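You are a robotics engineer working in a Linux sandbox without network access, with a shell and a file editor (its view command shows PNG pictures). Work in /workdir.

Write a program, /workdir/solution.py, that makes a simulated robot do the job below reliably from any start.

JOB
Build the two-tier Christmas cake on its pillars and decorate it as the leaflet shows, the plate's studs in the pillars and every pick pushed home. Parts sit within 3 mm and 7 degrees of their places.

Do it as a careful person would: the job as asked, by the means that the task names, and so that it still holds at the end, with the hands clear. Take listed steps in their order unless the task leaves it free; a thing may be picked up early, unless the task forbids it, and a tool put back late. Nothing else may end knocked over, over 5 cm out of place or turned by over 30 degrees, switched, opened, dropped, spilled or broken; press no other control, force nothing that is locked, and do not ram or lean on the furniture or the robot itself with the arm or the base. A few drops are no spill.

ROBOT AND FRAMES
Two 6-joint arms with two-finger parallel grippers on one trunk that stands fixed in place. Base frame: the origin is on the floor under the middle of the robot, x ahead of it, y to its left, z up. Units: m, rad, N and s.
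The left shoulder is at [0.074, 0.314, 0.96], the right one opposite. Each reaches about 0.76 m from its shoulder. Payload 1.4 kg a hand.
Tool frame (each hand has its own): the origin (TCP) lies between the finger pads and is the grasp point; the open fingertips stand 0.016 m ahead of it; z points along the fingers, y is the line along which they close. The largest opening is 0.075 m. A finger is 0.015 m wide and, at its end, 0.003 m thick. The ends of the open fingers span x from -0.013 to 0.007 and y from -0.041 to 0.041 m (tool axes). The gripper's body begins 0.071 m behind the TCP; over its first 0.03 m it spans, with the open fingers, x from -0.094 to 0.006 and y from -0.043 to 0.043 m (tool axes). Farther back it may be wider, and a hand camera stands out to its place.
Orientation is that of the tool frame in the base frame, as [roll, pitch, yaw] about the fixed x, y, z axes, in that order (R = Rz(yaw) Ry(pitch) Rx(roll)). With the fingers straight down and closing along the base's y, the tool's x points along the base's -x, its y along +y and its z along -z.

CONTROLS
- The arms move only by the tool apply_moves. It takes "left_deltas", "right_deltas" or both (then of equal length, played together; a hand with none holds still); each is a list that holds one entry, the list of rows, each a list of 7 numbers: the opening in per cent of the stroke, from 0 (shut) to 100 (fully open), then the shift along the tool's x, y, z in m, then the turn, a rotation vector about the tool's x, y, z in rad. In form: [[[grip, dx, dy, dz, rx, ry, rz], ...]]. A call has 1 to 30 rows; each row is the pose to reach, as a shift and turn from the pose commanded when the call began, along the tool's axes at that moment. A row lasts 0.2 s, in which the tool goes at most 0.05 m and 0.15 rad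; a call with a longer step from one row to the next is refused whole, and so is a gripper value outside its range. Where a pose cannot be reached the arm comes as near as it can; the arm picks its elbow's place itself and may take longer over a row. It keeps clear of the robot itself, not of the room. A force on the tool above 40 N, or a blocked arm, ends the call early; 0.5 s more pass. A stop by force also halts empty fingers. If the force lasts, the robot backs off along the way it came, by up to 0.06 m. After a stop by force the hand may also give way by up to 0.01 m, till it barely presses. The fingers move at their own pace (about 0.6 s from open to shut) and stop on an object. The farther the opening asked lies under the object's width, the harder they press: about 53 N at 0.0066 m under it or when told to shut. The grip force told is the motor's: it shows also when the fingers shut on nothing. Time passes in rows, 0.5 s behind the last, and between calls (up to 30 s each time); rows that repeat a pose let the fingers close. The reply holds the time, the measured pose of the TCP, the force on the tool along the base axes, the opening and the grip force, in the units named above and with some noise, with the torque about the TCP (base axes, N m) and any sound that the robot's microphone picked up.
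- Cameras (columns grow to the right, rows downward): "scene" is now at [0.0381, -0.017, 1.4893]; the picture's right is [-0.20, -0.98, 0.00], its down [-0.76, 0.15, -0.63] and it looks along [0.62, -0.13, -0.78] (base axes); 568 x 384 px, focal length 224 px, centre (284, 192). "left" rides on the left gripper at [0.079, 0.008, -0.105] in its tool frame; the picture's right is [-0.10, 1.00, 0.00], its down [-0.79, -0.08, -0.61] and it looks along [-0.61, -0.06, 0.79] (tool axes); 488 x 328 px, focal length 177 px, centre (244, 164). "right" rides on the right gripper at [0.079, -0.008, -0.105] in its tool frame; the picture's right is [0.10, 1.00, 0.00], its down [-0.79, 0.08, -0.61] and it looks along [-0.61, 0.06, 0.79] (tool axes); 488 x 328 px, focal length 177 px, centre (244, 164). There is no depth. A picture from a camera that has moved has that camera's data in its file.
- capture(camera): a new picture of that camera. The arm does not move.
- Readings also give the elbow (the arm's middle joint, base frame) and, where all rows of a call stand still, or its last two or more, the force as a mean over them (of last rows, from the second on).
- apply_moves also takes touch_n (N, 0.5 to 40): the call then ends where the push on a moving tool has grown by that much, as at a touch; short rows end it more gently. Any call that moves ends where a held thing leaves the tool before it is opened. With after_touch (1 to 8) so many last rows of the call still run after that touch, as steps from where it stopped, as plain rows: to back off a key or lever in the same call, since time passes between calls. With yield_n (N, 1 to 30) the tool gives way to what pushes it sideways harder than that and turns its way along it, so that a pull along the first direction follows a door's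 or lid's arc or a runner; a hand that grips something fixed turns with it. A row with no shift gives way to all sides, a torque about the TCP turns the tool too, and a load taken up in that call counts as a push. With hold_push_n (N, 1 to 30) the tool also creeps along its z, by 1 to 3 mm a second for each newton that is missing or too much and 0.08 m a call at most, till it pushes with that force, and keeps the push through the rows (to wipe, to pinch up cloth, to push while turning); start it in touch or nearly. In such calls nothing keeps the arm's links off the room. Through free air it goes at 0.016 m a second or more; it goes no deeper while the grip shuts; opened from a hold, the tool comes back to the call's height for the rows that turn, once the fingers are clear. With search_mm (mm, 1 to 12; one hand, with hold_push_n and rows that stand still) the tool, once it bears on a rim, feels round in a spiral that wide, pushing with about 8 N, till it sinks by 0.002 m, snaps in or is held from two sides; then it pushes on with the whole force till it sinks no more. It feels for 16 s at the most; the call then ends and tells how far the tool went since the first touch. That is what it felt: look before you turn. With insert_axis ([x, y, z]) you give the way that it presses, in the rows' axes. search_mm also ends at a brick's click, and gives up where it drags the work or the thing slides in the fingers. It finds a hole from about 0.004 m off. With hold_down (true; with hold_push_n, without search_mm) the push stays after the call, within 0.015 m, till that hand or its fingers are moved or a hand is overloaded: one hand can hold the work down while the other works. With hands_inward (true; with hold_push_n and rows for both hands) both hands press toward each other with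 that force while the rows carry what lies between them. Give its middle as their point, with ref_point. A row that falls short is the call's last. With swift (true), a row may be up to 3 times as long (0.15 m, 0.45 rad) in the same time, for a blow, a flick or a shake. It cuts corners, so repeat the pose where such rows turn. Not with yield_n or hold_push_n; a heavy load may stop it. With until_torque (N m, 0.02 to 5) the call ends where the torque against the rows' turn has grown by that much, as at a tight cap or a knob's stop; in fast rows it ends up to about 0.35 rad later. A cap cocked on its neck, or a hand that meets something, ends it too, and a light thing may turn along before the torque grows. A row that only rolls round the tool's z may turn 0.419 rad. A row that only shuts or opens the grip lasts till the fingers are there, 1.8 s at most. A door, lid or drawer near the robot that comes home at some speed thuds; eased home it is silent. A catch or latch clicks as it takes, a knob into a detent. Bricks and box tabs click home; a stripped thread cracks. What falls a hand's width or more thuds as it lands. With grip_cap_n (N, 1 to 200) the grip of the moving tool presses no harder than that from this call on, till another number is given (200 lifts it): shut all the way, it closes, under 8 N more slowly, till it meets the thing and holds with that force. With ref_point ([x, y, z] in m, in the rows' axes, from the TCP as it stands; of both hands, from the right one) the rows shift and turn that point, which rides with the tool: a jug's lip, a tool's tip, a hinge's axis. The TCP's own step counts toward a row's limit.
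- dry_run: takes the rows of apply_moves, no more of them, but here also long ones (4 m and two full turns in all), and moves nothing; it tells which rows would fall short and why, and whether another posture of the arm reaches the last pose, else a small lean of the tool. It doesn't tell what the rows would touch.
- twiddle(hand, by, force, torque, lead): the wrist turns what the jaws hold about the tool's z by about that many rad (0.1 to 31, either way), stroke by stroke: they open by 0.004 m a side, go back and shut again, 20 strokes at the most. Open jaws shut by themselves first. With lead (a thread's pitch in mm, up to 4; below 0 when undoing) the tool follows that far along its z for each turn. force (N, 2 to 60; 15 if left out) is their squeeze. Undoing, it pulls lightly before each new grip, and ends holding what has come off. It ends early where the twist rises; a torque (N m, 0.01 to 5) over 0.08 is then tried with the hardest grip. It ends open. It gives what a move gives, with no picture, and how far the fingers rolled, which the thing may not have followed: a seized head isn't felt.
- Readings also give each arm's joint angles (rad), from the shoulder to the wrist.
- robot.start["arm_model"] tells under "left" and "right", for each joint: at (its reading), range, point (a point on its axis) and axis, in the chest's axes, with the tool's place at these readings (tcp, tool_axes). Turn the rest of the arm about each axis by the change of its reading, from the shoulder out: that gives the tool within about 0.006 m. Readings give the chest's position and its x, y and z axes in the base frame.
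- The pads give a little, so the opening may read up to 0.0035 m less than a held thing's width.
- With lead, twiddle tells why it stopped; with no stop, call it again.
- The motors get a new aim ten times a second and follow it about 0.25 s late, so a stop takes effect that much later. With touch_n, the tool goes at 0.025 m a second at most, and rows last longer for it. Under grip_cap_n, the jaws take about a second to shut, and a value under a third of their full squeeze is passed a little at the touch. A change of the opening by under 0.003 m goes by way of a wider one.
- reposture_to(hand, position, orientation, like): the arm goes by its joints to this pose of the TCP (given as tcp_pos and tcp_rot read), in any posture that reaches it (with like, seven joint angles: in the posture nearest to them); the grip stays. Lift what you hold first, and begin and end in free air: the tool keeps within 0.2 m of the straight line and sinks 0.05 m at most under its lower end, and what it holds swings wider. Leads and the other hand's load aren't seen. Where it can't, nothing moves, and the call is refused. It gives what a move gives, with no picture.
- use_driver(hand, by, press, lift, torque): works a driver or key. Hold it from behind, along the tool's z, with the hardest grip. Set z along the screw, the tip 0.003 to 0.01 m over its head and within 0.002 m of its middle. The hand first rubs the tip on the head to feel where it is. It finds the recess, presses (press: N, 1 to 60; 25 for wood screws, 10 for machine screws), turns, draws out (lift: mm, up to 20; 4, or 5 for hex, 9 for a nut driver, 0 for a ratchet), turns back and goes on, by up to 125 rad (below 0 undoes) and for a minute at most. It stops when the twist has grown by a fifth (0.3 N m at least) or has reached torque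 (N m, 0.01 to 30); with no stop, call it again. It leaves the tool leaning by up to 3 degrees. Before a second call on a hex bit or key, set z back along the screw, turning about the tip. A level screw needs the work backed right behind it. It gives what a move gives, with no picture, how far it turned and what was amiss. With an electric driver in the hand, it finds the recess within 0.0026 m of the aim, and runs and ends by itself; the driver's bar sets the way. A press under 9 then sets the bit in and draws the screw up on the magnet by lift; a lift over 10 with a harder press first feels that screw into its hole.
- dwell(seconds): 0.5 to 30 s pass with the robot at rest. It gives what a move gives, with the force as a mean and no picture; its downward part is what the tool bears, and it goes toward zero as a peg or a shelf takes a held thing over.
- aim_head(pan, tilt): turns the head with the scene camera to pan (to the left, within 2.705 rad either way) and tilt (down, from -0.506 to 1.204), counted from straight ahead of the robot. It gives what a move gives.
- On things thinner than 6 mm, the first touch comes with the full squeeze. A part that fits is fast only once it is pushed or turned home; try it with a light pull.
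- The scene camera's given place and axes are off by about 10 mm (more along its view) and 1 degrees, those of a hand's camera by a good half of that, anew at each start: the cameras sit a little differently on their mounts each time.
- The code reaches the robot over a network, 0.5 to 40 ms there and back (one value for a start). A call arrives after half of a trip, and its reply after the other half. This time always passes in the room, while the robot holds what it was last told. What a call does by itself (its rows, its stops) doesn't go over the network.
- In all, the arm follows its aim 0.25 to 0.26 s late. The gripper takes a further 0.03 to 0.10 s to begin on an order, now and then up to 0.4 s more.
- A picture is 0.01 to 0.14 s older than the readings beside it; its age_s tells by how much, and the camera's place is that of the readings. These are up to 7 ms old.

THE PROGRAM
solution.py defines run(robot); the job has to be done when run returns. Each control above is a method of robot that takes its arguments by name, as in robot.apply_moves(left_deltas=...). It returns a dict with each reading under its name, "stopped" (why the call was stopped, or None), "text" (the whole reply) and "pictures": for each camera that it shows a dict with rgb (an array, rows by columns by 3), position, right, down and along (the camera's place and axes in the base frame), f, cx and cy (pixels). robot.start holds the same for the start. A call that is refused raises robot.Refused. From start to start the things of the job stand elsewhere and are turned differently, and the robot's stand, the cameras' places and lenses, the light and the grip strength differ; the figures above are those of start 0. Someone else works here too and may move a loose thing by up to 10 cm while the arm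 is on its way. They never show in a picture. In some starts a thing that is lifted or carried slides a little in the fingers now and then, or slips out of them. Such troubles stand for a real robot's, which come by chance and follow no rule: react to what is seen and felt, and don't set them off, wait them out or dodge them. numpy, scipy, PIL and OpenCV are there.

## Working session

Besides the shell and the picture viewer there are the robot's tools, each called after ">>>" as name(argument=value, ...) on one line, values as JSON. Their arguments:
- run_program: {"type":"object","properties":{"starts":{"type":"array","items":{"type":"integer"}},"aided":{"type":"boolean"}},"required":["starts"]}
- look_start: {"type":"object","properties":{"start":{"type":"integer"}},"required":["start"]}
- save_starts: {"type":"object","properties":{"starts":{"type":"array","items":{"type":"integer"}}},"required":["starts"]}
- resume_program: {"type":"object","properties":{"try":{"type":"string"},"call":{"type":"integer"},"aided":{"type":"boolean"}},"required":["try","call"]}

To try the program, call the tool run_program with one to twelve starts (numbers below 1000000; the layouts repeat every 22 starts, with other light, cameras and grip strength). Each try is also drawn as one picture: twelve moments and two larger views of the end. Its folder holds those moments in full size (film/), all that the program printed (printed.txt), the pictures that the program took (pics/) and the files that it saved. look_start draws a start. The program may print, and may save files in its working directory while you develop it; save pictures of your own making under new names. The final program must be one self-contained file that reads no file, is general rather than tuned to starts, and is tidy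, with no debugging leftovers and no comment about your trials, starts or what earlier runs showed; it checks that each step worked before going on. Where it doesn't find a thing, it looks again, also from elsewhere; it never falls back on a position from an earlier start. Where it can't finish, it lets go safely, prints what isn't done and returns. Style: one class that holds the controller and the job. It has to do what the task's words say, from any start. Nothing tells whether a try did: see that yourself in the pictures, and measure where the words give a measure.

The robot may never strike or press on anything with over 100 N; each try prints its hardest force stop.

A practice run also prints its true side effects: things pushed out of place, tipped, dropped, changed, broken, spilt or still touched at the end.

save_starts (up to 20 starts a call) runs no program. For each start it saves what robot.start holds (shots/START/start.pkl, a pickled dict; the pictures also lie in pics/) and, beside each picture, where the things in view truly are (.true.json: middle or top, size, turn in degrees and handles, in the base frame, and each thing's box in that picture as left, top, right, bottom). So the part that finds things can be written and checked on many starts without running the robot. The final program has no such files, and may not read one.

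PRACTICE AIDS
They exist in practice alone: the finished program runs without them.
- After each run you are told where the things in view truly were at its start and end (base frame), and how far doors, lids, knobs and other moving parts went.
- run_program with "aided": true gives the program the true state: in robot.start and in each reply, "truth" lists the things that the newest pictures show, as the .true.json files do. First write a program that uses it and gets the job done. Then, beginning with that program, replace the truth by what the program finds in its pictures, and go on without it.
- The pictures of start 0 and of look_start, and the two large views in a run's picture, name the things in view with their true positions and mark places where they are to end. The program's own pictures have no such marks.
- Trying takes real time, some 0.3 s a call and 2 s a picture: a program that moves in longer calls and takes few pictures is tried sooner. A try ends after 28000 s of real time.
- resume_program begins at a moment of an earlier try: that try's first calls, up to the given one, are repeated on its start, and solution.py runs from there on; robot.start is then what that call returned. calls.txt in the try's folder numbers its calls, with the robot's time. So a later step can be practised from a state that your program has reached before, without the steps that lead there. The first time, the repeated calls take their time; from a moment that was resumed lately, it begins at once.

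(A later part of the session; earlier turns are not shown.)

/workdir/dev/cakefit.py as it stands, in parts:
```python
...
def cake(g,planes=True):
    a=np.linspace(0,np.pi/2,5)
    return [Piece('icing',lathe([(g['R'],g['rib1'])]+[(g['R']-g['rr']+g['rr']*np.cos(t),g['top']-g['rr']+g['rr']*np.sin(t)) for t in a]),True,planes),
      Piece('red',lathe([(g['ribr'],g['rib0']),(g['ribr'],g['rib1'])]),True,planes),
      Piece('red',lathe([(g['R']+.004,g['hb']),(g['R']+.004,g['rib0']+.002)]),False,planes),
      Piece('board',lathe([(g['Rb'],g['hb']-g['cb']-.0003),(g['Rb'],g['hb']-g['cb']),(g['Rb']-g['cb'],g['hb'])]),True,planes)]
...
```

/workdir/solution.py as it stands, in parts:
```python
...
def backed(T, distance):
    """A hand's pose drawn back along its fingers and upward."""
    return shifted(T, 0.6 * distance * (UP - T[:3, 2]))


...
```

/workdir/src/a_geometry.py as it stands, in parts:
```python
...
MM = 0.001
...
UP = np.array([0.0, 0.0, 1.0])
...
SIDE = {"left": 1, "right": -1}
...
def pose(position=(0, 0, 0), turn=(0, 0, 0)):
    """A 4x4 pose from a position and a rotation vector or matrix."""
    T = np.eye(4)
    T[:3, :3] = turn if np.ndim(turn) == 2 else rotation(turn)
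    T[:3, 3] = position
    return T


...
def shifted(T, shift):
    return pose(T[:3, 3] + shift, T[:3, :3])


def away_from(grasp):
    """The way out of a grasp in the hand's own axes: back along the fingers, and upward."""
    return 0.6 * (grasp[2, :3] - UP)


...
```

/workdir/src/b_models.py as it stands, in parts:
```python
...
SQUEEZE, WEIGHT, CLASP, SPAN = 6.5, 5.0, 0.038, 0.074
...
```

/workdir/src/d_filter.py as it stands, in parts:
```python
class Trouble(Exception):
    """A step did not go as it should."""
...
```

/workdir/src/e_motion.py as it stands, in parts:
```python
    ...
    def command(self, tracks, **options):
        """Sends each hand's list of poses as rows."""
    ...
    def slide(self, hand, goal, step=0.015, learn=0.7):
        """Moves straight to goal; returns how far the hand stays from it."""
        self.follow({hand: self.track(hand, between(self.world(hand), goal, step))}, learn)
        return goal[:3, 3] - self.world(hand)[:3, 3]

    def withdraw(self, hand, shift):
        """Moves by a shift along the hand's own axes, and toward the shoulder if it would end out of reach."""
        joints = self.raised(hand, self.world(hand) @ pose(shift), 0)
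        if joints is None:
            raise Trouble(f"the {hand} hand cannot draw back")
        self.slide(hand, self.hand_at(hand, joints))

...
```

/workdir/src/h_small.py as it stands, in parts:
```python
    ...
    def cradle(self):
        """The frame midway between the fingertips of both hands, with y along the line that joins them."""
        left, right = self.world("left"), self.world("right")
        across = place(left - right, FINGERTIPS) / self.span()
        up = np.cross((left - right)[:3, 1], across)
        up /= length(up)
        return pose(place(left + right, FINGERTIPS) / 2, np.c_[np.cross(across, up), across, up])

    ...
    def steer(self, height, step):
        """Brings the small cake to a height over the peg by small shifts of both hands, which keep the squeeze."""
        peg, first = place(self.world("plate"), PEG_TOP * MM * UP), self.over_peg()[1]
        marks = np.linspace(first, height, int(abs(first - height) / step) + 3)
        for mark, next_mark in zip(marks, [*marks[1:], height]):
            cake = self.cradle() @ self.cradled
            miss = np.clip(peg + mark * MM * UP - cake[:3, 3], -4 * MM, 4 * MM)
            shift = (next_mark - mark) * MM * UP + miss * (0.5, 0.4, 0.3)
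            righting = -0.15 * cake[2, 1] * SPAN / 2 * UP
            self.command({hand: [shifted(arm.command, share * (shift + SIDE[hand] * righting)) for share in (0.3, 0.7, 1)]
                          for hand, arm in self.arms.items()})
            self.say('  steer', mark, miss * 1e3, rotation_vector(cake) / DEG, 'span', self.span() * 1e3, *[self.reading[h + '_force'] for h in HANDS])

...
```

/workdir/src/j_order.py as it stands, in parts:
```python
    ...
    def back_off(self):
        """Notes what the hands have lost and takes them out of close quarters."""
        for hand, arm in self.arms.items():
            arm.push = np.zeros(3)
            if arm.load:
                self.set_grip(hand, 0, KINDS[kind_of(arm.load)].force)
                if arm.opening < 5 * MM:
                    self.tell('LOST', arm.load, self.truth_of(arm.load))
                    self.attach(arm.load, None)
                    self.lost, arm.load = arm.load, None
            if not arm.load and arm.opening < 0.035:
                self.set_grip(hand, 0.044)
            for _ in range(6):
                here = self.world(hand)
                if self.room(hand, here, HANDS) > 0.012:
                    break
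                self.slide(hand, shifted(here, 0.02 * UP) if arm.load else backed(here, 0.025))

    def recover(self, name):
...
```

```bash
cd /workdir; python3 - <<'E'
import re
p='src/j_order.py'; s=open(p).read()
s=s.replace("""                if arm.opening < 5 * MM:""","""                if arm.opening < 1.5 * MM:""")
s=s.replace("""                self.slide(hand, shifted(here, 0.02 * UP) if arm.load else backed(here, 0.025))
""","""                self.withdraw(hand, 0.025 * (here[2, :3] if arm.load else away_from(here)))
""")
open(p,'w').write(s)
p='src/h_small.py'; s=open(p).read()
s=s.replace("""            righting = -0.15 * cake[2, 1] * SPAN / 2 * UP
            self.command({hand: [shifted(arm.command, share * (shift + SIDE[hand] * righting)) for share in (0.3, 0.7, 1)]
                          for hand, arm in self.arms.items()})
""","""            roll, pitch = -0.15 * cake[2, 1] * SPAN / 2 * UP, 0.15 * cake[2, 0] * self.cradle()[:3, 1]
            self.command({hand: [pose(cake[:3, 3] + share * (shift + SIDE[hand] * roll), share * pitch)
                                 @ shifted(arm.command, -cake[:3, 3]) for share in (0.3, 0.7, 1)]
                          for hand, arm in self.arms.items()})
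""")
s=s.replace('"""Brings the small cake to a height over the peg by small shifts of both hands, which keep the squeeze."""','"""Brings the small cake level and to a height over the peg by small steps, which keep the squeeze."""')
open(p,'w').write(s)
open('src/i_rescue.py','a').write('''
    def regrasp(self, name):
        raise Trouble("no regrasp")
''')
E
python3 dev/build.py dev/harness.py /tmp/t7.py; python3 dev/names.py; cat /tmp/d0.py /tmp/d2.py
```

```text
undefined set()
self.? set()
unused {'__getattr__', 'resumed', 'search_pose', 'felt', 'weigh', 'strays', 'run'}
exec(open('/workdir/dev/off.py').read())
def drops(prefix='050'):
    for f in sorted(glob.glob(f'/workdir/runs/{prefix}*/drops.pkl'),key=lambda f:int(f.split('start')[-1].split('/')[0])):
        S=pickle.load(open(f.replace('drops','states'),'rb'))
        for d in pickle.load(open(f,'rb')):
            if d['truth']['centre'][2]>.7: yield f.split('/')[-2],S,d
def crop(b,v,p,mm=45,size=200,im=None):
    q=place(inverse(b.world(v.camera)),np.array(p)); u=pixels(v,q); half=mm*MM*v.focal/length(q)
    raw=(255*(v.image/255)**.8)[...,::-1].astype('u1') if im is None else im
    k=size/2/half; M=np.array([[k,0,size/2-k*u[0]],[0,k,size/2-k*u[1]]])
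    return cv2.warpAffine(raw,M,(size,size),flags=cv2.INTER_CUBIC),M
exec(open('/tmp/d0.py').read())
ims=[]; out=[]
for run,S,d in drops():
    n=d['name']
    if not n.startswith(sys.argv[1]): continue
    p=np.array(d['truth']['centre']); views=[]; msg='%s %s t%d'%(run[9:],n,d['truth']['tilt']); t0=time.time()
    for i in d['states']:
        b,v,t=restore(S,i); b.table_edge=.35; b.take_in(v); b.weigh(v,n); c=b.strays(v); views.append((b,v))
        e=sorted(c,key=lambda q:length(q-p)); msg+=' | %d:%s'%(len(c),'%.0f'%(length(e[0]-p)*1e3) if e else '-')
        if len(views)<=2 and e and length(e[0]-p)<.05: point=e[0]
    t1=time.time(); T=search_pose([v for b,v in views[1:]],MODELS[kind_of(n)],point)
    b,v=views[1]; b.reset(n,None,T,spread(2,6)); r=b.fit(v,n); 
    msg+=' lean %.0f sup %s  %.1fs %.1fs'%(lean_of(T)/DEG,'%.2f'%r.support if r else None,t1-t0,time.time()-t1); print(msg)
    out.append((run,d,T))
    for b,v in views[1:]:
        im,M=crop(b,v,place(T,skin(MODELS[kind_of(n)]).mean(0)),85 if 'pil' in n else 45,150)
        l=outline(v,MODELS[kind_of(n)],v.from_world@T,[])
        for u in pixels(v,place(v.from_world@T,l.points))@M[:,:2].T+M[:,2]: cv2.circle(im,tuple(np.round(u).astype(int)),1,(255,0,0),-1)
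        cv2.putText(im,'%s %d'%(run[9:],d['truth']['tilt']),(2,14),0,.45,(0,255,255),1); ims.append(im)
pickle.dump(out,open('/tmp/found_%s.pkl'%sys.argv[1],'wb'))
mont(ims[:60],10)
```

>>> run_program(starts=[29,47,58,33,40,11,100,101,102,103,104,105], aided=true)

```text
start 29: the program ran to its end; ended at 973 s after 754 calls; force stops 0; side effects: none; picture: runs/052_start29/film.png
truly, at the start (base frame, m): large fruit cake middle [0.538, -0.015, 0.783], turned -97.0 degrees; cake pillar middle [0.598, 0.312, 0.817], turned -90.0 degrees; holly pick middle [0.451, 0.307, 0.773], turned -90.0 degrees; cake pillar middle [0.598, 0.252, 0.817], turned -90.0 degrees; holly pick middle [0.45, 0.249, 0.773], turned -50.0 degrees; cake pillar middle [0.598, 0.192, 0.817], turned -90.0 degrees; holly pick middle [0.448, 0.19, 0.773], turned -10.0 degrees; sugar fir tree middle [0.516, 0.282, 0.792], turned -90.0 degrees; separator plate middle [0.478, -0.338, 0.763], turned -85.0 degrees; small fruit cake middle [0.679, -0.235, 0.77], turned -55.0 degrees; snowflake topper middle [0.516, 0.212, 0.789], turned -90.0 degrees; pillar block middle [0.528, 0.252, 0.758], turned -90.0 degrees
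truly, at the end (base frame, m): large fruit cake middle [0.538, -0.015, 0.783], turned -97.0 degrees; cake pillar middle [0.517, 0.033, 0.825], turned -118.0 degrees; cake pillar middle [0.507, -0.056, 0.825], turned -120.0 degrees; holly pick middle [0.469, -0.004, 0.824], turned -5.0 degrees; separator plate middle [0.536, -0.014, 0.912], turned -97.0 degrees; small fruit cake middle [0.537, -0.014, 0.932], turned -49.0 degrees; snowflake topper middle [0.537, -0.014, 0.975], turned -129.0 degrees; pillar block middle [0.528, 0.252, 0.758], turned -90.0 degrees

start 47: the program ran to its end; ended at 1011 s after 768 calls; force stops 0; side effects: none; picture: runs/052_start47/film.png
truly, at the start (base frame, m): large fruit cake middle [0.551, -0.042, 0.783], turned -107.0 degrees; cake pillar middle [0.598, 0.283, 0.817], turned -109.0 degrees; holly pick middle [0.458, 0.327, 0.773], turned -109.0 degrees; cake pillar middle [0.578, 0.226, 0.817], turned -109.0 degrees; holly pick middle [0.438, 0.272, 0.773], turned -69.0 degrees; cake pillar middle [0.559, 0.17, 0.817], turned -109.0 degrees; holly pick middle [0.417, 0.217, 0.773], turned -29.0 degrees; sugar fir tree middle [0.511, 0.282, 0.792], turned -109.0 degrees; separator plate middle [0.488, -0.303, 0.763], turned -106.0 degrees; small fruit cake middle [0.671, -0.292, 0.77], turned -128.0 degrees; snowflake topper middle [0.488, 0.215, 0.789], turned -109.0 degrees; pillar block middle [0.512, 0.249, 0.758], turned -109.0 degrees
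truly, at the end (base frame, m): large fruit cake middle [0.551, -0.042, 0.783], turned -107.0 degrees; cake pillar middle [0.54, 0.009, 0.825], turned -141.0 degrees; holly pick middle [0.487, -0.023, 0.824], turned -128.0 degrees; cake pillar middle [0.513, -0.077, 0.825], turned -130.0 degrees; separator plate middle [0.551, -0.042, 0.912], turned -106.0 degrees; small fruit cake middle [0.552, -0.042, 0.932], turned -129.0 degrees; snowflake topper middle [0.552, -0.042, 0.975], turned -128.0 degrees; pillar block middle [0.512, 0.249, 0.758], turned -109.0 degrees
Setback: the robot was stopped: stopped in row 15 (left hand): the held thing left the tool; the commanded pose is now the measured one.

start 58: the program ran to its end; ended at 970 s after 718 calls; force stops 0; side effects: none; picture: runs/052_start58/film.png
truly, at the start (base frame, m): large fruit cake middle [0.541, -0.016, 0.783], turned -95.0 degrees; cake pillar middle [0.629, 0.292, 0.817], turned -116.0 degrees; holly pick middle [0.495, 0.352, 0.773], turned -116.0 degrees; cake pillar middle [0.603, 0.238, 0.817], turned -116.0 degrees; holly pick middle [0.469, 0.3, 0.773], turned -76.0 degrees; cake pillar middle [0.577, 0.185, 0.817], turned -116.0 degrees; holly pick middle [0.442, 0.248, 0.773], turned -36.0 degrees; sugar fir tree middle [0.543, 0.301, 0.792], turned -116.0 degrees; separator plate middle [0.526, -0.436, 0.763], turned -103.0 degrees; small fruit cake middle [0.476, -0.247, 0.77], turned -121.0 degrees; snowflake topper middle [0.512, 0.238, 0.789], turned -116.0 degrees; pillar block middle [0.54, 0.269, 0.758], turned -116.0 degrees
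truly, at the end (base frame, m): large fruit cake middle [0.541, -0.016, 0.783], turned -95.0 degrees; cake pillar middle [0.519, 0.031, 0.825], turned -152.0 degrees; holly pick middle [0.472, -0.014, 0.824], turned 175.0 degrees; cake pillar middle [0.512, -0.059, 0.825], turned -141.0 degrees; separator plate middle [0.541, -0.016, 0.912], turned -95.0 degrees; small fruit cake middle [0.542, -0.016, 0.932], turned -115.0 degrees; snowflake topper middle [0.542, -0.017, 0.975], turned -123.0 degrees; pillar block middle [0.541, 0.269, 0.758], turned -116.0 degrees
Setback: the hands cannot get round the small cake.
Setback: the small cake is not seen where it should be.

start 33: the program ran to its end; ended at 133 s after 55 calls; force stops 0; side effects: none; picture: runs/052_start33/film.png
truly, at the start (base frame, m): large fruit cake middle [0.543, -0.044, 0.783], turned -97.0 degrees; cake pillar middle [0.574, 0.332, 0.817], turned -62.0 degrees; holly pick middle [0.446, 0.259, 0.773], turned -62.0 degrees; cake pillar middle [0.602, 0.279, 0.817], turned -62.0 degrees; holly pick middle [0.473, 0.207, 0.773], turned -22.0 degrees; cake pillar middle [0.63, 0.226, 0.817], turned -62.0 degrees; holly pick middle [0.499, 0.154, 0.773], turned 18.0 degrees; sugar fir tree middle [0.515, 0.267, 0.792], turned -62.0 degrees; separator plate middle [0.525, -0.454, 0.763], turned -108.0 degrees; small fruit cake middle [0.674, -0.285, 0.77], turned -89.0 degrees; snowflake topper middle [0.548, 0.205, 0.789], turned -62.0 degrees; pillar block middle [0.54, 0.246, 0.758], turned -62.0 degrees
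truly, at the end (base frame, m): large fruit cake middle [0.543, -0.044, 0.783], turned -97.0 degrees; holly pick middle [0.473, 0.207, 0.773], turned -22.0 degrees; cake pillar middle [0.63, 0.226, 0.817], turned -62.0 degrees; holly pick middle [0.499, 0.154, 0.773], turned 18.0 degrees; sugar fir tree middle [0.569, 0.136, 0.753], turned 81.0 degrees; separator plate middle [0.525, -0.454, 0.763], turned -108.0 degrees; small fruit cake middle [0.674, -0.285, 0.77], turned -89.0 degrees; snowflake topper middle [0.548, 0.205, 0.789], turned -62.0 degrees; pillar block middle [0.54, 0.246, 0.758], turned -62.0 degrees; two-tier fruitcake leaflet middle [0.871, 0.086, 0.873], turned -80.0 degrees
Setback: the robot was stopped: stopped in row 17 (left hand): the held thing left the tool; the commanded pose is now the measured one.
Setback: the tree is not seen where it should be.
Setback: the tree is not seen where it should be.
Setback: the tree is not seen where it should be.

start 40: the program ran to its end; ended at 974 s after 706 calls; force stops 0; side effects: none; picture: runs/052_start40/film.png
truly, at the start (base frame, m): large fruit cake middle [0.594, -0.033, 0.783], turned -99.0 degrees; cake pillar middle [0.597, 0.286, 0.817], turned -108.0 degrees; holly pick middle [0.456, 0.328, 0.773], turned -108.0 degrees; cake pillar middle [0.578, 0.229, 0.817], turned -108.0 degrees; holly pick middle [0.437, 0.273, 0.773], turned -68.0 degrees; cake pillar middle [0.559, 0.172, 0.817], turned -108.0 degrees; holly pick middle [0.417, 0.217, 0.773], turned -28.0 degrees; sugar fir tree middle [0.51, 0.284, 0.792], turned -108.0 degrees; separator plate middle [0.528, -0.443, 0.763], turned -76.0 degrees; small fruit cake middle [0.65, -0.253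, 0.77], turned -93.0 degrees; snowflake topper middle [0.488, 0.217, 0.789], turned -108.0 degrees; pillar block middle [0.512, 0.251, 0.758], turned -108.0 degrees
truly, at the end (base frame, m): large fruit cake middle [0.594, -0.033, 0.783], turned -99.0 degrees; cake pillar middle [0.561, -0.074, 0.825], turned -152.0 degrees; holly pick middle [0.528, -0.024, 0.824], turned -131.0 degrees; cake pillar middle [0.575, 0.015, 0.825], turned -122.0 degrees; separator plate middle [0.593, -0.033, 0.912], turned 22.0 degrees; small fruit cake middle [0.592, -0.032, 0.932], turned -73.0 degrees; snowflake topper middle [0.592, -0.032, 0.975], turned -123.0 degrees; pillar block middle [0.512, 0.251, 0.758], turned -108.0 degrees

start 11: the program ran to its end; ended at 1034 s after 779 calls; force stops 0; side effects: none; picture: runs/052_start11/film.png
truly, at the start (base frame, m): large fruit cake middle [0.543, -0.044, 0.783], turned -97.0 degrees; cake pillar middle [0.574, 0.332, 0.817], turned -62.0 degrees; holly pick middle [0.446, 0.259, 0.773], turned -62.0 degrees; cake pillar middle [0.602, 0.279, 0.817], turned -62.0 degrees; holly pick middle [0.473, 0.207, 0.773], turned -22.0 degrees; cake pillar middle [0.63, 0.226, 0.817], turned -62.0 degrees; holly pick middle [0.499, 0.154, 0.773], turned 18.0 degrees; sugar fir tree middle [0.515, 0.267, 0.792], turned -62.0 degrees; separator plate middle [0.525, -0.454, 0.763], turned -108.0 degrees; small fruit cake middle [0.674, -0.285, 0.77], turned -89.0 degrees; snowflake topper middle [0.548, 0.205, 0.789], turned -62.0 degrees; pillar block middle [0.54, 0.246, 0.758], turned -62.0 degrees
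truly, at the end (base frame, m): large fruit cake middle [0.543, -0.044, 0.783], turned -97.0 degrees; holly pick middle [0.478, -0.035, 0.824], turned -67.0 degrees; cake pillar middle [0.512, -0.085, 0.825], turned -103.0 degrees; cake pillar middle [0.523, 0.004, 0.825], turned -97.0 degrees; separator plate middle [0.543, -0.044, 0.912], turned -97.0 degrees; small fruit cake middle [0.544, -0.045, 0.932], turned -92.0 degrees; snowflake topper middle [0.544, -0.045, 0.975], turned -131.0 degrees
Setback: the hands cannot get round the small cake.
Setback: the snowflake is not seen where it should be.

start 100: the program ran to its end; ended at 977 s after 730 calls; force stops 0; side effects: none; picture: runs/052_start100/film.png
truly, at the start (base frame, m): large fruit cake middle [0.618, -0.038, 0.783], turned -98.0 degrees; cake pillar middle [0.646, 0.291, 0.817], turned -106.0 degrees; holly pick middle [0.503, 0.328, 0.773], turned -106.0 degrees; cake pillar middle [0.629, 0.234, 0.817], turned -106.0 degrees; holly pick middle [0.487, 0.272, 0.773], turned -66.0 degrees; cake pillar middle [0.612, 0.176, 0.817], turned -106.0 degrees; holly pick middle [0.468, 0.216, 0.773], turned -26.0 degrees; sugar fir tree middle [0.559, 0.285, 0.792], turned -106.0 degrees; separator plate middle [0.519, -0.444, 0.763], turned -92.0 degrees; small fruit cake middle [0.603, -0.243, 0.77], turned -87.0 degrees; snowflake topper middle [0.539, 0.218, 0.789], turned -106.0 degrees
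truly, at the end (base frame, m): large fruit cake middle [0.618, -0.039, 0.783], turned -98.0 degrees; cake pillar middle [0.598, 0.009, 0.825], turned -129.0 degrees; cake pillar middle [0.586, -0.08, 0.825], turned -137.0 degrees; holly pick middle [0.552, -0.032, 0.824], turned -128.0 degrees; separator plate middle [0.618, -0.039, 0.912], turned -98.0 degrees; small fruit cake middle [0.618, -0.039, 0.932], turned -86.0 degrees; snowflake topper middle [0.619, -0.039, 0.975], turned -127.0 degrees

start 101: the program ran to its end; ended at 1078 s after 808 calls; force stops 0; side effects: tc upper broken; picture: runs/052_start101/film.png
truly, at the start (base frame, m): large fruit cake middle [0.627, 0.015, 0.783], turned -112.0 degrees; cake pillar middle [0.578, 0.348, 0.817], turned -90.0 degrees; holly pick middle [0.431, 0.344, 0.773], turned -90.0 degrees; cake pillar middle [0.578, 0.288, 0.817], turned -90.0 degrees; holly pick middle [0.431, 0.286, 0.773], turned -50.0 degrees; cake pillar middle [0.578, 0.228, 0.817], turned -90.0 degrees; holly pick middle [0.429, 0.227, 0.773], turned -10.0 degrees; sugar fir tree middle [0.496, 0.319, 0.792], turned -90.0 degrees; separator plate middle [0.476, -0.385, 0.763], turned -55.0 degrees; small fruit cake middle [0.661, -0.222, 0.77], turned -98.0 degrees; snowflake topper middle [0.496, 0.249, 0.789], turned -90.0 degrees; pillar block middle [0.508, 0.289, 0.758], turned -90.0 degrees
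truly, at the end (base frame, m): large fruit cake middle [0.627, 0.015, 0.783], turned -112.0 degrees; cake pillar middle [0.62, 0.066, 0.825], turned -128.0 degrees; holly pick middle [0.566, 0.04, 0.824], turned -113.0 degrees; cake pillar middle [0.675, -0.005, 0.825], turned -114.0 degrees; cake pillar middle [0.586, -0.017, 0.825], turned -118.0 degrees; holly pick middle [0.639, -0.053, 0.824], turned -71.0 degrees; sugar fir tree middle [0.627, 0.015, 0.843], turned -114.0 degrees; separator plate middle [0.627, 0.015, 0.912], turned 8.0 degrees; small fruit cake middle [0.612, 0.014, 0.954], turned -95.0 degrees; snowflake topper middle [0.496, 0.249, 0.789], turned -90.0 degrees; pillar block middle [0.508, 0.289, 0.758], turned -90.0 degrees
Setback: the robot was stopped: stopped in row 12 (left hand): the held thing left the tool; the commanded pose is now the measured one.
Setback: the robot was stopped: stopped in row 7 (left hand): the held thing left the tool; the commanded pose is now the measured one.
Setback: the pillar 3 is not home.
Setback: the small cake is not seen where it should be.
Setback: the hands cannot get round the small cake.
Setback: the hands cannot get round the small cake.
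Setback: the hands cannot get round the small cake.

start 102: the program ran to its end; ended at 930 s after 695 calls; force stops 0; side effects: tc upper on the floor; picture: runs/052_start102/film.png
truly, at the start (base frame, m): large fruit cake middle [0.541, -0.016, 0.783], turned -95.0 degrees; cake pillar middle [0.629, 0.292, 0.817], turned -116.0 degrees; holly pick middle [0.495, 0.352, 0.773], turned -116.0 degrees; cake pillar middle [0.603, 0.238, 0.817], turned -116.0 degrees; holly pick middle [0.469, 0.3, 0.773], turned -76.0 degrees; cake pillar middle [0.577, 0.185, 0.817], turned -116.0 degrees; holly pick middle [0.442, 0.248, 0.773], turned -36.0 degrees; sugar fir tree middle [0.543, 0.301, 0.792], turned -116.0 degrees; separator plate middle [0.526, -0.436, 0.763], turned -103.0 degrees; small fruit cake middle [0.476, -0.247, 0.77], turned -121.0 degrees; snowflake topper middle [0.512, 0.238, 0.789], turned -116.0 degrees; pillar block middle [0.54, 0.269, 0.758], turned -116.0 degrees
truly, at the end (base frame, m): large fruit cake middle [0.541, -0.016, 0.783], turned -96.0 degrees; cake pillar middle [0.519, 0.031, 0.825], turned -152.0 degrees; holly pick middle [0.472, -0.012, 0.824], turned 174.0 degrees; cake pillar middle [0.511, -0.058, 0.825], turned -147.0 degrees; separator plate middle [0.542, -0.016, 0.912], turned -96.0 degrees; snowflake topper middle [0.512, 0.238, 0.789], turned -116.0 degrees; pillar block middle [0.54, 0.269, 0.758], turned -116.0 degrees
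Setback: the small cake is not seen where it should be.
Setback: the small cake cannot be found.
Setback: the small cake cannot be found.
Setback: the small cake cannot be found.

start 103: the program ran to its end; ended at 955 s after 748 calls; force stops 0; side effects: none; picture: runs/052_start103/film.png
truly, at the start (base frame, m): large fruit cake middle [0.55, -0.026, 0.783], turned -102.0 degrees; cake pillar middle [0.616, 0.293, 0.817], turned -89.0 degrees; holly pick middle [0.469, 0.284, 0.773], turned -89.0 degrees; cake pillar middle [0.617, 0.233, 0.817], turned -89.0 degrees; holly pick middle [0.47, 0.226, 0.773], turned -49.0 degrees; cake pillar middle [0.619, 0.173, 0.817], turned -89.0 degrees; holly pick middle [0.469, 0.167, 0.773], turned -9.0 degrees; sugar fir tree middle [0.535, 0.261, 0.792], turned -89.0 degrees; separator plate middle [0.528, -0.431, 0.763], turned -91.0 degrees; small fruit cake middle [0.693, -0.277, 0.77], turned -116.0 degrees; snowflake topper middle [0.536, 0.191, 0.789], turned -89.0 degrees
truly, at the end (base frame, m): large fruit cake middle [0.55, -0.026, 0.783], turned -102.0 degrees; cake pillar middle [0.534, 0.023, 0.825], turned -115.0 degrees; cake pillar middle [0.516, -0.065, 0.825], turned -127.0 degrees; holly pick middle [0.483, -0.009, 0.824], turned -3.0 degrees; separator plate middle [0.55, -0.026, 0.912], turned -102.0 degrees; small fruit cake middle [0.55, -0.026, 0.932], turned -110.0 degrees; snowflake topper middle [0.55, -0.027, 0.975], turned -126.0 degrees

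start 104: the program ran to its end; ended at 956 s after 714 calls; force stops 0; side effects: none; picture: runs/052_start104/film.png
truly, at the start (base frame, m): large fruit cake middle [0.541, -0.041, 0.783], turned -78.0 degrees; cake pillar middle [0.606, 0.299, 0.817], turned -93.0 degrees; holly pick middle [0.459, 0.301, 0.773], turned -93.0 degrees; cake pillar middle [0.603, 0.239, 0.817], turned -93.0 degrees; holly pick middle [0.455, 0.243, 0.773], turned -53.0 degrees; cake pillar middle [0.6, 0.179, 0.817], turned -93.0 degrees; holly pick middle [0.451, 0.184, 0.773], turned -13.0 degrees; sugar fir tree middle [0.523, 0.273, 0.792], turned -93.0 degrees; separator plate middle [0.473, -0.371, 0.763], turned -79.0 degrees; small fruit cake middle [0.698, -0.271, 0.77], turned -109.0 degrees; snowflake topper middle [0.519, 0.203, 0.789], turned -93.0 degrees; pillar block middle [0.533, 0.242, 0.758], turned -93.0 degrees
truly, at the end (base frame, m): large fruit cake middle [0.541, -0.041, 0.783], turned -79.0 degrees; cake pillar middle [0.507, -0.002, 0.825], turned -119.0 degrees; cake pillar middle [0.524, -0.09, 0.825], turned -124.0 degrees; holly pick middle [0.565, 0.026, 0.824], turned -56.0 degrees; holly pick middle [0.474, -0.052, 0.824], turned -12.0 degrees; separator plate middle [0.541, -0.041, 0.912], turned -79.0 degrees; small fruit cake middle [0.542, -0.041, 0.932], turned -105.0 degrees; snowflake topper middle [0.542, -0.041, 0.975], turned -130.0 degrees; pillar block middle [0.533, 0.242, 0.758], turned -93.0 degrees

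start 105: the program ran to its end; ended at 957 s after 700 calls; force stops 0; side effects: none; picture: runs/052_start105/film.png
truly, at the start (base frame, m): large fruit cake middle [0.596, -0.071, 0.783], turned -83.0 degrees; cake pillar middle [0.622, 0.253, 0.817], turned -92.0 degrees; holly pick middle [0.474, 0.254, 0.773], turned -92.0 degrees; cake pillar middle [0.619, 0.193, 0.817], turned -92.0 degrees; holly pick middle [0.471, 0.196, 0.773], turned -52.0 degrees; cake pillar middle [0.617, 0.133, 0.817], turned -92.0 degrees; holly pick middle [0.467, 0.137, 0.773], turned -12.0 degrees; sugar fir tree middle [0.538, 0.226, 0.792], turned -92.0 degrees; separator plate middle [0.542, -0.444, 0.763], turned -88.0 degrees; small fruit cake middle [0.647, -0.292, 0.77], turned -81.0 degrees; snowflake topper middle [0.536, 0.156, 0.789], turned -92.0 degrees
truly, at the end (base frame, m): large fruit cake middle [0.596, -0.071, 0.783], turned -83.0 degrees; cake pillar middle [0.565, -0.03, 0.825], turned -124.0 degrees; holly pick middle [0.625, -0.009, 0.824], turned -114.0 degrees; cake pillar middle [0.577, -0.119, 0.825], turned -119.0 degrees; holly pick middle [0.53, -0.079, 0.824], turned -72.0 degrees; separator plate middle [0.596, -0.072, 0.912], turned -82.0 degrees; small fruit cake middle [0.597, -0.072, 0.932], turned -66.0 degrees; snowflake topper middle [0.597, -0.072, 0.975], turned -123.0 degrees
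```

```bash
cd /workdir/runs; for s in 102 101 58; do echo "=== $s"; sed -n '/checkpoint small/,$p' 052_start$s/log.txt | grep -v '  steer' | cut -c1-260 | head -42; done
```

```text
=== 102
#196 c621 checkpoint small
#196 c621 lift cost 140.7
#196 c621 == plan [418.0 -200.0 740.0 0.0 59.0] 753.9
#197 c629 lag 10.0 [4.1 -1.8 2.5] [3.5, -0.9, 0.5]
#198 c634 == dragged [418.0 -200.0 740.0] true [0.434, -0.193, 0.77] tilt 0 yaw -119.0 | est 0.4139 -0.2019 0.7703 lean 0.0 yaw -0
#198 c634 lift cost 69.8
#198 c634 == plan [413.9 -201.9 740.2 0.0 59.0] 800.1
#198 c634 carry cost 99.5 0.0
#198 c634 == high [413.9 -201.9 790.2 0.0 75.0] [413.9 -81.9 956.0 0.0 75.0] [526.5 -23.6 956.0 0.0 75.0]
#200 c643 carry [414.1 -201.6 740.2] 20.0 0.0 span 117.9 (array([-1.8, 2.6, 4.2]), [-1.6, 0.6, 0.0]) (array([1.4, 0.4, 0.5]), [-0.7, 1.1, 0.5])
#202 c646 carry [414.0 -201.6 740.2] 12.0 0.0 span 103.1 (array([-0.6, 1.1, 0.3]), [0.0, -1.4, -0.3]) (array([1.1, 0.3, 1.6]), [1.4, -1.9, -1.4])
#202 c647 carry [414.0 -201.6 740.2] 0.0 6.5 span 72.9 (array([1.4, 3.6, -5.3]), [-1.5, 8.8, 1.0]) (array([1.3, -3.2, -2.5]), [0.4, -8.3, -0.6])
#202 c648 carry [413.9 -201.9 790.2] 0.0 6.5 span 70.1 (array([-0.3, 6.0, -5.2]), [0.0, 4.8, -3.4]) (array([1.8, -3.8, -3.3]), [-1.0, -4.3, -0.9])
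#204 c650 held [-108.4 -180.6 -112.6] [-1.5 0.1 -1.7] [12.5 -0.4 -39.2 0.0 -0.1 -1.5] span 75.6 true [0.438, -0.195, 0.815] tilt 2 yaw -114.0 | est 0.4173 -0.2039 0.8161 lean 1.5 yaw -2 851.0
#204 c651 carry [413.9 -81.9 962.2] 0.0 6.5 span 74.1 (array([8.8, 0.1, -10.7]), [1.4, 2.4, -2.5]) (array([7.8, -6.0, -2.8]), [-0.5, -3.4, -3.9])
#206 c653 held [-108.7 -52.4 59.0] [4.6 -11.3 -2.0] [20.7 -1.4 -42.8 -1.2 -11.6 -2.9] span 77.3 true [0.428, -0.071, 0.986] tilt 12 yaw -112.0 | est 0.4109 -0.0787 0.9870 lean 12.2 yaw -2 857.3
c654 == SOUND ['heard: thud, thud, thud, thud']
#206 c654 carry [526.5 -23.6 965.8] 0.0 6.5 span 62.4 (array([14.3, 5.4, -20.2]), [-1.8, 0.3, 0.3]) (array([7.9, -12.4, -14.8]), [-2.5, -0.6, 0.1])
#210 c658 == TROUBLE in hands the small cake is not seen where it should be 62.8
#210 c659 carry [526.5 -23.6 970.8] 0.0 6.5 span 63.7 (array([15.8, 5.6, -17.9]), [-2.8, 0.4, -1.0]) (array([7.8, -11.1, -11.6]), [0.6, -0.1, 0.9])
#210 c660 carry [413.9 -81.9 970.8] 0.0 6.5 span 69.3 (array([9.7, 1.1, -14.9]), [2.2, -0.1, -0.2]) (array([6.7, -9.4, -10.8]), [1.9, 0.2, -0.3])
#210 c661 carry [413.9 -201.9 805.0] 0.0 6.5 span 55.6 (array([1.7, 15.2, -27.1]), [-1.8, 2.2, 1.8]) (array([1.2, -10.9, -13.9]), [-0.9, 0.9, 0.9])
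#210 c662 let go 69.5 [0.0, -1.0, 0.3] [-0.7, 2.9, 1.1]
#210 c663 let go 83.6 [0.9, -1.3, -0.7] [1.1, 0.1, 0.0]
#210 c664 let go 85.4 [1.1, -1.4, -0.6] [0.3, 0.0, 0.1]
#210 c665 let go 96.5 [0.7, -1.5, -0.9] [0.4, -1.0, -1.0]
#210 c666 carry [414.0 -201.6 750.0] 20.0 0.0 span 97.3 (array([-1.8, 8.2, -5.5]), [-1.5, 2.1, 0.2]) (array([-1.1, -14.4, -7.5]), [2.3, -0.6, -0.3])
#210 c666 == TROUBLE the small cake is not seen where it should be 885.5
#210 c666 checkpoint trouble666
#213 c679 == TROUBLE the small cake cannot be found 915.9
#214 c679 checkpoint trouble679
#217 c687 == TROUBLE the small cake cannot be found 922.8
#218 c687 checkpoint trouble687
#221 c695 == TROUBLE the small cake cannot be found 929.8
#222 c695 checkpoint trouble695
#222 c695 == GAVE UP it went wrong too often 929.8
=== 101
#211 c713 checkpoint small
#211 c713 lift cost 5.9
#211 c713 == plan [470.0 -200.0 740.0 0.0 59.0] 906.7
#212 c720 lag 37.0 [-0.1 1.4 1.9] [3.0, 0.8, 3.6]
#212 c721 lag 22.0 [2.9 2.0 3.0] [1.7, -0.3, -1.9]
#212 c722 lag 10.0 [8.0 3.5 2.2] [-0.3, -0.1, 0.0]
#213 c727 == dragged [470.0 -200.0 740.0] true [0.459, -0.209, 0.77] tilt 0 yaw -95.0 | est 0.4636 -0.2041 0.7702 lean 0.0 yaw -0
#213 c727 lift cost -50.0
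#213 c727 == plan [463.6 -204.1 740.1 0.0 59.0] 952.6
#213 c727 carry cost 120.4 0.0
#213 c727 == high [463.6 -204.1 790.1 0.0 75.0] [463.6 -84.1 955.5 0.0 75.0] [630.2 20.9 955.5 0.0 75.0]
#215 c735 carry [463.2 -203.7 740.1] 20.0 0.0 span 120.6 (array([-4.0, 0.4, -0.1]), [-1.1, 0.5, 1.0]) (array([4.1, 0.7, 2.1]), [-0.3, 0.5, 0.4])
#217 c738 carry [463.1 -203.3 740.1] 12.0 0.0 span 104.2 (array([0.3, -0.2, 1.2]), [-1.3, 1.9, 1.2]) (array([0.9, 0.1, 2.2]), [1.3, -1.0, -1.0])
#217 c739 carry [463.1 -203.3 740.1] 0.0 6.5 span 70.9 (array([2.1, 4.7, -4.7]), [-2.7, 10.0, 4.3]) (array([2.0, -4.3, -1.5]), [-0.2, -8.4, 1.0])
#217 c740 carry [463.6 -204.1 790.1] 0.0 6.5 span 70.1 (array([3.3, 4.4, 1.3]), [1.6, 3.7, -4.2]) (array([3.0, -5.5, -2.9]), [-2.0, -3.5, -0.1])
#219 c742 held [-161.4 -231.2 -112.4] [-8.8 -5.4 0.2] [16.7 -1.0 -36.5 0.4 -6.4 -0.9] span 78.8 true [0.463, -0.211, 0.814] tilt 10 yaw -92.0 | est 0.4662 -0.2048 0.8152 lean 10.3 yaw 1 995.1
#219 c743 carry [463.6 -84.1 959.0] 0.0 6.5 span 68.1 (array([7.8, 5.7, -4.1]), [0.5, 6.5, -3.6]) (array([6.3, -6.2, 2.0]), [1.0, -6.5, -4.3])
#221 c745 held [-166.9 -103.6 53.5] [5.0 -3.1 -0.6] [15.5 -0.1 -40.3 1.9 -4.1 -0.6] span 73.6 true [0.459, -0.089, 0.981] tilt 6 yaw -91.0 | est 0.4617 -0.0841 0.9815 lean 5.8 yaw -1 1001.2
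#221 c746 carry [630.2 20.9 962.9] 0.0 6.5 span 61.4 (array([7.9, 8.9, -12.0]), [-4.4, 7.9, -1.7]) (array([8.2, -10.3, -1.7]), [-5.4, -9.0, -3.9])
#223 c748 held [-1.0 4.1 61.8] [10.8 -1.8 -1.3] [14.3 -1.1 -41.3 1.4 -2.4 -0.9] span 69.4 true [0.626, 0.016, 0.99] tilt 11 yaw -91.0 | est 0.6278 0.0210 0.9894 lean 11.0 yaw -2 1007.2
#225 c760 held [0.1 -1.4 43.2] [-1.2 -0.2 0.4] [14.8 -0.6 -42.7 1.0 -2.5 0.1] span 68.4 true [0.628, 0.016, 0.971] tilt 1 yaw -90.0 | est 0.6296 0.0218 0.9714 lean 1.2 yaw 0 1019.0
#227 c765 held [-0.5 2.1 41.2] [2.2 0.3 -0.5] [14.8 -0.6 -42.8 0.8 -2.4 0.3] span 68.1 true [0.627, 0.018, 0.969] tilt 2 yaw -91.0 | est 0.6291 0.0235 0.9694 lean 2.2 yaw -0 1023.1
#229 c770 held [0.0 0.8 42.5] [1.3 0.4 1.1] [14.8 -0.9 -42.9 0.9 -2.2 1.0] span 68.1 true [0.628, 0.018, 0.971] tilt 1 yaw -91.0 | est 0.6297 0.0227 0.9708 lean 1.4 yaw 1 1027.2
#231 c781 held [1.1 1.2 37.5] [-1.5 2.3 1.1] [10.5 0.1 -42.8 1.6 3.1 1.3] span 66.6 true [0.629, 0.019, 0.966] tilt 3 yaw -91.0 | est 0.6312 0.0245 0.9657 lean 2.7 yaw 1 1038.0
#233 c789 held [-0.5 0.7 31.9] [0.5 3.7 2.4] [11.6 0.4 -43.9 0.9 4.3 1.7] span 60.9 true [0.628, 0.016, 0.961] tilt 4 yaw -90.0 | est 0.6304 0.0231 0.9601 lean 3.7 yaw 2 1045.4
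#233 c790 let go 64.2 [1.2, 2.1, 0.3] [-3.3, -2.7, 0.5]
#233 c791 let go 72.6 [-0.6, 0.4, 0.4] [1.5, -0.5, -0.4]
#233 c792 let go 87.2 [0.3, 0.3, 0.4] [1.7, 1.1, -0.1]
#233 c793 let go 102.4 [-1.1, -0.7, 0.8] [2.7, 0.3, 0.3]
#233 c794 carry [630.2 20.9 925.5] 20.0 0.0 span 110.1 (array([4.6, 3.7, -3.9]), [-2.4, 0.0, -0.5]) (array([5.5, -6.1, -0.1]), [1.4, 0.5, -1.0])
#237 c798 == TROUBLE the small cake is not seen where it should be 1054.2
#237 c798 checkpoint trouble798
#237 c804 == TROUBLE the hands cannot get round the small cake 1075.3
#238 c804 checkpoint trouble804
#238 c806 == TROUBLE the hands cannot get round the small cake 1076.6
#239 c806 checkpoint trouble806
#239 c808 == TROUBLE the hands cannot get round the small cake 1078.0
#240 c808 checkpoint trouble808
#240 c808 == GAVE UP it went wrong too often 1078.0
=== 58
#171 c567 checkpoint small
#171 c567 == TROUBLE the hands cannot get round the small cake 718.7
#171 c567 checkpoint trouble567
#171 c572 lift cost 23.4
#171 c572 == plan [406.0 -170.0 740.0 3.0 59.0] 737.5
#174 c576 == TROUBLE the small cake is not seen where it should be 746.2
#174 c576 checkpoint trouble576
#174 c579 lift cost 21.9
#174 c579 == plan [406.0 -170.0 740.0 3.0 59.0] 752.8
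#176 c585 lag 10.0 [2.3 -1.0 0.2] [-2.2, -2.8, 1.0]
#177 c590 == dragged [406.0 -170.0 740.0] true [0.424, -0.165, 0.77] tilt 0 yaw -115.0 | est 0.4047 -0.1731 0.7703 lean 0.0 yaw 0
#177 c590 lift cost -36.5
#177 c590 == plan [404.7 -173.1 740.2 3.0 59.0] 790.4
#177 c590 carry cost 97.6 0.0
#177 c590 == high [404.7 -173.1 790.2 3.0 75.0] [404.7 -93.1 956.3 3.0 75.0] [526.6 -22.7 956.3 0.0 75.0]
#179 c599 carry [404.9 -172.4 740.3] 20.0 0.0 span 121.2 (array([-0.1, -0.7, -0.2]), [-1.9, 0.5, 1.6]) (array([1.3, 0.7, 0.9]), [0.9, -0.1, 1.6])
#181 c602 carry [404.7 -172.1 740.3] 12.0 0.0 span 103.4 (array([-0.2, 0.9, -0.9]), [-1.6, 2.3, 1.8]) (array([0.6, 0.4, 1.3]), [1.2, -1.7, -1.0])
#181 c603 carry [404.7 -172.1 740.3] 0.0 6.5 span 71.6 (array([0.1, 4.4, -3.8]), [-1.6, 8.1, 3.2]) (array([0.3, -3.7, -2.3]), [1.2, -8.1, 0.5])
#181 c604 carry [404.7 -173.1 790.2] 0.0 6.5 span 71.8 (array([0.6, 3.6, -1.8]), [1.7, 3.4, -3.9]) (array([3.2, -4.4, -3.7]), [0.8, -3.7, -1.5])
#183 c606 held [-117.2 -153.3 -110.8] [-3.4 -2.6 1.1] [14.7 -0.5 -36.6 0.5 -3.4 -2.0] span 76.8 true [0.427, -0.167, 0.817] tilt 4 yaw -111.0 | est 0.4073 -0.1746 0.8178 lean 4.3 yaw 1 837.8
#183 c607 carry [404.7 -93.1 959.9] 0.0 6.5 span 70.7 (array([0.5, 4.6, -4.7]), [-1.2, 4.8, -4.3]) (array([2.2, -4.6, -2.1]), [0.6, -5.5, -3.6])
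#185 c609 held [-117.2 -70.1 56.9] [2.0 -1.5 -0.4] [14.0 -0.3 -39.3 0.7 -1.7 -3.2] span 73.6 true [0.424, -0.088, 0.984] tilt 3 yaw -111.0 | est 0.4077 -0.0942 0.9856 lean 2.5 yaw -0 843.6
#185 c610 carry [526.6 -22.7 962.6] 0.0 6.5 span 68.8 (array([1.3, 5.1, -5.0]), [-4.6, 6.2, -2.1]) (array([3.2, -6.0, -5.4]), [-2.6, -7.7, -2.4])
#187 c612 held [4.1 -2.0 62.8] [1.3 -2.1 -4.8] [14.0 -1.4 -39.5 0.6 -2.0 -4.0] span 74.3 true [0.545, -0.016, 0.991] tilt 3 yaw -115.0 | est 0.5286 -0.0256 0.9915 lean 2.5 yaw -5 848.9
#189 c625 held [2.2 0.3 43.7] [-0.2 -4.2 -3.2] [17.2 -0.7 -40.6 0.7 -6.3 -3.5] span 74.6 true [0.541, -0.014, 0.972] tilt 4 yaw -114.0 | est 0.5255 -0.0225 0.9723 lean 4.2 yaw -3 861.8
#191 c630 held [2.4 0.5 42.4] [0.6 -3.2 -2.9] [17.0 -0.2 -41.0 0.8 -5.8 -3.4] span 74.9 true [0.542, -0.015, 0.971] tilt 4 yaw -113.0 | est 0.5263 -0.0227 0.9710 lean 3.3 yaw -3 865.7
#193 c635 held [0.2 -0.6 42.5] [0.3 -0.5 -2.9] [15.9 0.1 -42.0 0.8 -4.2 -3.4] span 75.1 true [0.541, -0.016, 0.971] tilt 1 yaw -113.0 | est 0.5255 -0.0237 0.9711 lean 0.6 yaw -3 869.7
#195 c646 held [1.2 -0.4 31.8] [-2.0 -0.1 -3.4] [16.3 0.3 -43.1 0.6 -4.5 -4.1] span 74.0 true [0.543, -0.015, 0.96] tilt 2 yaw -113.0 | est 0.5268 -0.0224 0.9605 lean 2.0 yaw -3 880.3
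#195 c647 let go 79.6 [0.0, 2.2, -0.8] [-0.7, -0.5, -1.1]
#195 c648 let go 87.2 [2.1, -0.1, 0.1] [0.5, 0.4, 0.2]
#195 c649 let go 101.8 [1.5, -0.8, -0.1] [-0.3, -0.1, 1.2]
#195 c650 carry [526.6 -22.7 926.3] 20.0 0.0 span 117.6 (array([1.5, 0.6, 0.7]), [2.0, 0.3, -0.8]) (array([1.9, -1.6, -1.8]), [0.1, 0.6, 1.5])
#197 c652 == released [0.1 -0.1 -0.3 0.0 -0.1 -0.2] true [0.542, -0.016, 0.932] tilt 0 yaw -115.0 | est 0.5258 -0.0230 0.9324 lean 0.2 yaw 24
#197 c652 checkpoint flake
#197 c652 == snowflake left tilt 50 cost 0.94 887.9
#201 c667 at grasp [-2.3 0.7 0.5 -0.2 -0.0 0.0]
#202 c671 at grasp [-0.5 0.2 0.5 -0.2 -0.2 0.0]
#204 c675 in hand 34.0 [0.2 -1.1 -0.2 -1.3 -0.3 -2.6] true [0.512, 0.239, 0.821] tilt 0 yaw -116.0 | est 0.4997 0.2319 0.8217 lean 1.0 yaw -119
#206 c679 tip [1.0 1.4 22.3] lean [1.3 0.2 0.6] [-1.9, 1.3, -0.6] true [0.54, -0.016, 1.018] tilt 1 yaw -122.0 | est 0.5256 -0.0239 1.0184 lean 1.3 yaw -125
#208 c682 tip [1.2 -1.2 12.2] lean [0.2 -0.1 0.1] [-1.9, 1.0, -0.5] true [0.538, -0.015, 1.008] tilt 0 yaw -123.0 | est 0.5241 -0.0228 1.0083 lean 0.3 yaw -126
#210 c689 tip [0.3 -2.3 5.5] lean [-0.6 -0.0 0.4] [-0.1, -0.1, 0.6] true [0.539, -0.015, 1.001] tilt 1 yaw -123.0 | est 0.5240 -0.0217 1.0016 lean 0.6 yaw -126
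#212 c694 tip [-0.1 -0.0 4.6] lean [-0.1 0.3 -0.0] [-3.4, 1.4, -1.2] true [0.541, -0.016, 1.0] tilt 1 yaw -123.0 | est 0.5259 -0.0227 1.0007 lean 0.2 yaw -126
```

```bash
cd /workdir/runs; for s in 47 101 33 11; do echo "=== $s"; grep -B3 -A6 -E 'STOPPED|snowflake is not' 052_start$s/log.txt | cut -c1-220 | head -40; done
```

```text
=== 47
#49 c145 == holly 3 [0.2 0.2 0.4 -0.4 0.1 0.9] true [0.57, -0.108, 0.824] tilt 0 yaw -65.0 | est 0.5644 -0.1137 0.8248 lean 0.5 yaw -66
#49 c145 == holly 1 left tilt 45 cost 1.52 204.2
#57 c168 at grasp [-1.1 1.0 -0.3 -0.1 -0.4 -0.1]
c172 == STOPPED stopped in row 15 (left hand): the held thing left the tool; the commanded pose is now the measured one
#59 c172 == TROUBLE the robot was stopped: stopped in row 15 (left hand): the held thing left the tool; the commanded pose is now the measured one 248.7
#59 c172 checkpoint trouble172
#59 c173 == LOST holly 1 true [0.458, 0.326, 0.773] tilt 0 yaw -98.0 | est 0.4551 0.3220 0.8073 lean 0.7 yaw -110
#61 c182 == holly 1 left tilt 45 cost 1.41 273.1
#69 c204 at grasp [0.4 0.4 -1.8 0.3 -0.0 0.2]
#71 c209 at grasp [-0.5 -0.1 0.1 0.4 -0.2 0.2]
=== 101
#3 c8 checkpoint tree
#3 c8 == tree left tilt 50 cost 0.88 34.6
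#7 c24 at grasp [0.8 -0.5 -0.0 -0.3 -0.1 -0.3]
c27 == STOPPED stopped in row 12 (left hand): the held thing left the tool; the commanded pose is now the measured one
#8 c27 == TROUBLE the robot was stopped: stopped in row 12 (left hand): the held thing left the tool; the commanded pose is now the measured one 68.2
#8 c27 checkpoint trouble27
c29 == STOPPED stopped in row 7 (left hand): the held thing left the tool; the commanded pose is now the measured one
#8 c29 == TROUBLE the robot was stopped: stopped in row 7 (left hand): the held thing left the tool; the commanded pose is now the measured one 72.3
#8 c29 checkpoint trouble29
#8 c30 == LOST tree true [0.497, 0.319, 0.792] tilt 0 yaw -85.0 | est 0.5019 0.3551 0.8412 lean 0.8 yaw -87
#10 c39 == tree left tilt 50 cost 0.88 99.5
#14 c54 at grasp [0.2 0.8 0.2 -0.5 -0.1 -0.2]
#16 c58 in hand 25.9 [-0.1 -1.2 -0.5 -0.4 0.1 -2.5] true [0.495, 0.318, 0.825] tilt 0 yaw -85.0 | est 0.4986 0.3230 0.8255 lean 0.7 yaw -94
=== 33
#7 c24 at grasp [-1.9 0.4 0.3 -0.0 -0.2 0.1]
#8 c28 at grasp [0.0 0.5 0.9 0.2 -0.1 0.2]
#10 c32 in hand 26.6 [-0.4 -0.9 0.6 0.7 -0.4 1.3] true [0.515, 0.268, 0.825] tilt 0 yaw -62.0 | est 0.5157 0.2679 0.8256 lean 1.5 yaw -60
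c33 == STOPPED stopped in row 17 (left hand): the held thing left the tool; the commanded pose is now the measured one
#10 c33 == TROUBLE the robot was stopped: stopped in row 17 (left hand): the held thing left the tool; the commanded pose is now the measured one 78.3
#10 c33 checkpoint trouble33
#10 c34 == LOST tree true [0.569, 0.136, 0.753] tilt 102 yaw 81.0 | est 0.5345 -0.0245 0.8895 lean 0.4 yaw -95
#13 c43 == TROUBLE the tree is not seen where it should be 102.9
#13 c43 checkpoint trouble43
#16 c49 == TROUBLE the tree is not seen where it should be 117.7
=== 11
#214 c701 tip [-1.8 -1.4 10.9] lean [-1.4 0.1 -0.8] [3.9, -1.9, 0.3] true [0.544, -0.042, 1.006] tilt 3 yaw -122.0 | est 0.5427 -0.0408 1.0070 lean 1.5 yaw -130
#216 c707 tip [-0.4 0.2 6.2] lean [-0.4 0.2 -1.1] [3.5, -2.2, -0.2] true [0.543, -0.044, 1.001] tilt 4 yaw -122.0 | est 0.5426 -0.0426 1.0024 lean 0.5 yaw -130
#218 c718 tip [-0.2 -1.2 -5.0] lean [0.1 0.1 0.4] [0.2, -1.2, 0.3] true [0.542, -0.043, 0.99] tilt 4 yaw -121.0 | est 0.5415 -0.0418 0.9914 lean 0.1 yaw -129
#222 c728 == TROUBLE the snowflake is not seen where it should be 953.6
#222 c728 checkpoint trouble728
#222 c735 == snowflake left tilt 59 cost 0.00 976.2
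#225 c739 tip [-3.2 -0.7 20.4] lean [2.5 -0.4 9.0] [-1.3, 1.1, -1.0] true [0.545, -0.041, 1.015] tilt 1 yaw -122.0 | est 0.5435 -0.0394 1.0166 lean 2.3 yaw -120
#227 c742 tip [3.2 1.2 14.5] lean [0.4 -0.1 0.4] [-4.2, 2.0, -1.0] true [0.543, -0.048, 1.01] tilt 1 yaw -130.0 | est 0.5418 -0.0463 1.0106 lean 0.3 yaw -129
#229 c750 tip [0.0 -2.0 0.3] lean [-0.8 -0.1 -0.2] [3.1, -1.3, 0.6] true [0.543, -0.044, 0.995] tilt 2 yaw -131.0 | est 0.5418 -0.0423 0.9965 lean 1.0 yaw -129
#231 c759 tip [-0.7 -0.5 -0.2] lean [-0.2 0.1 -0.1] [3.4, -2.4, 1.2] true [0.544, -0.044, 0.995] tilt 2 yaw -131.0 | est 0.5430 -0.0425 0.9960 lean 0.4 yaw -129
```

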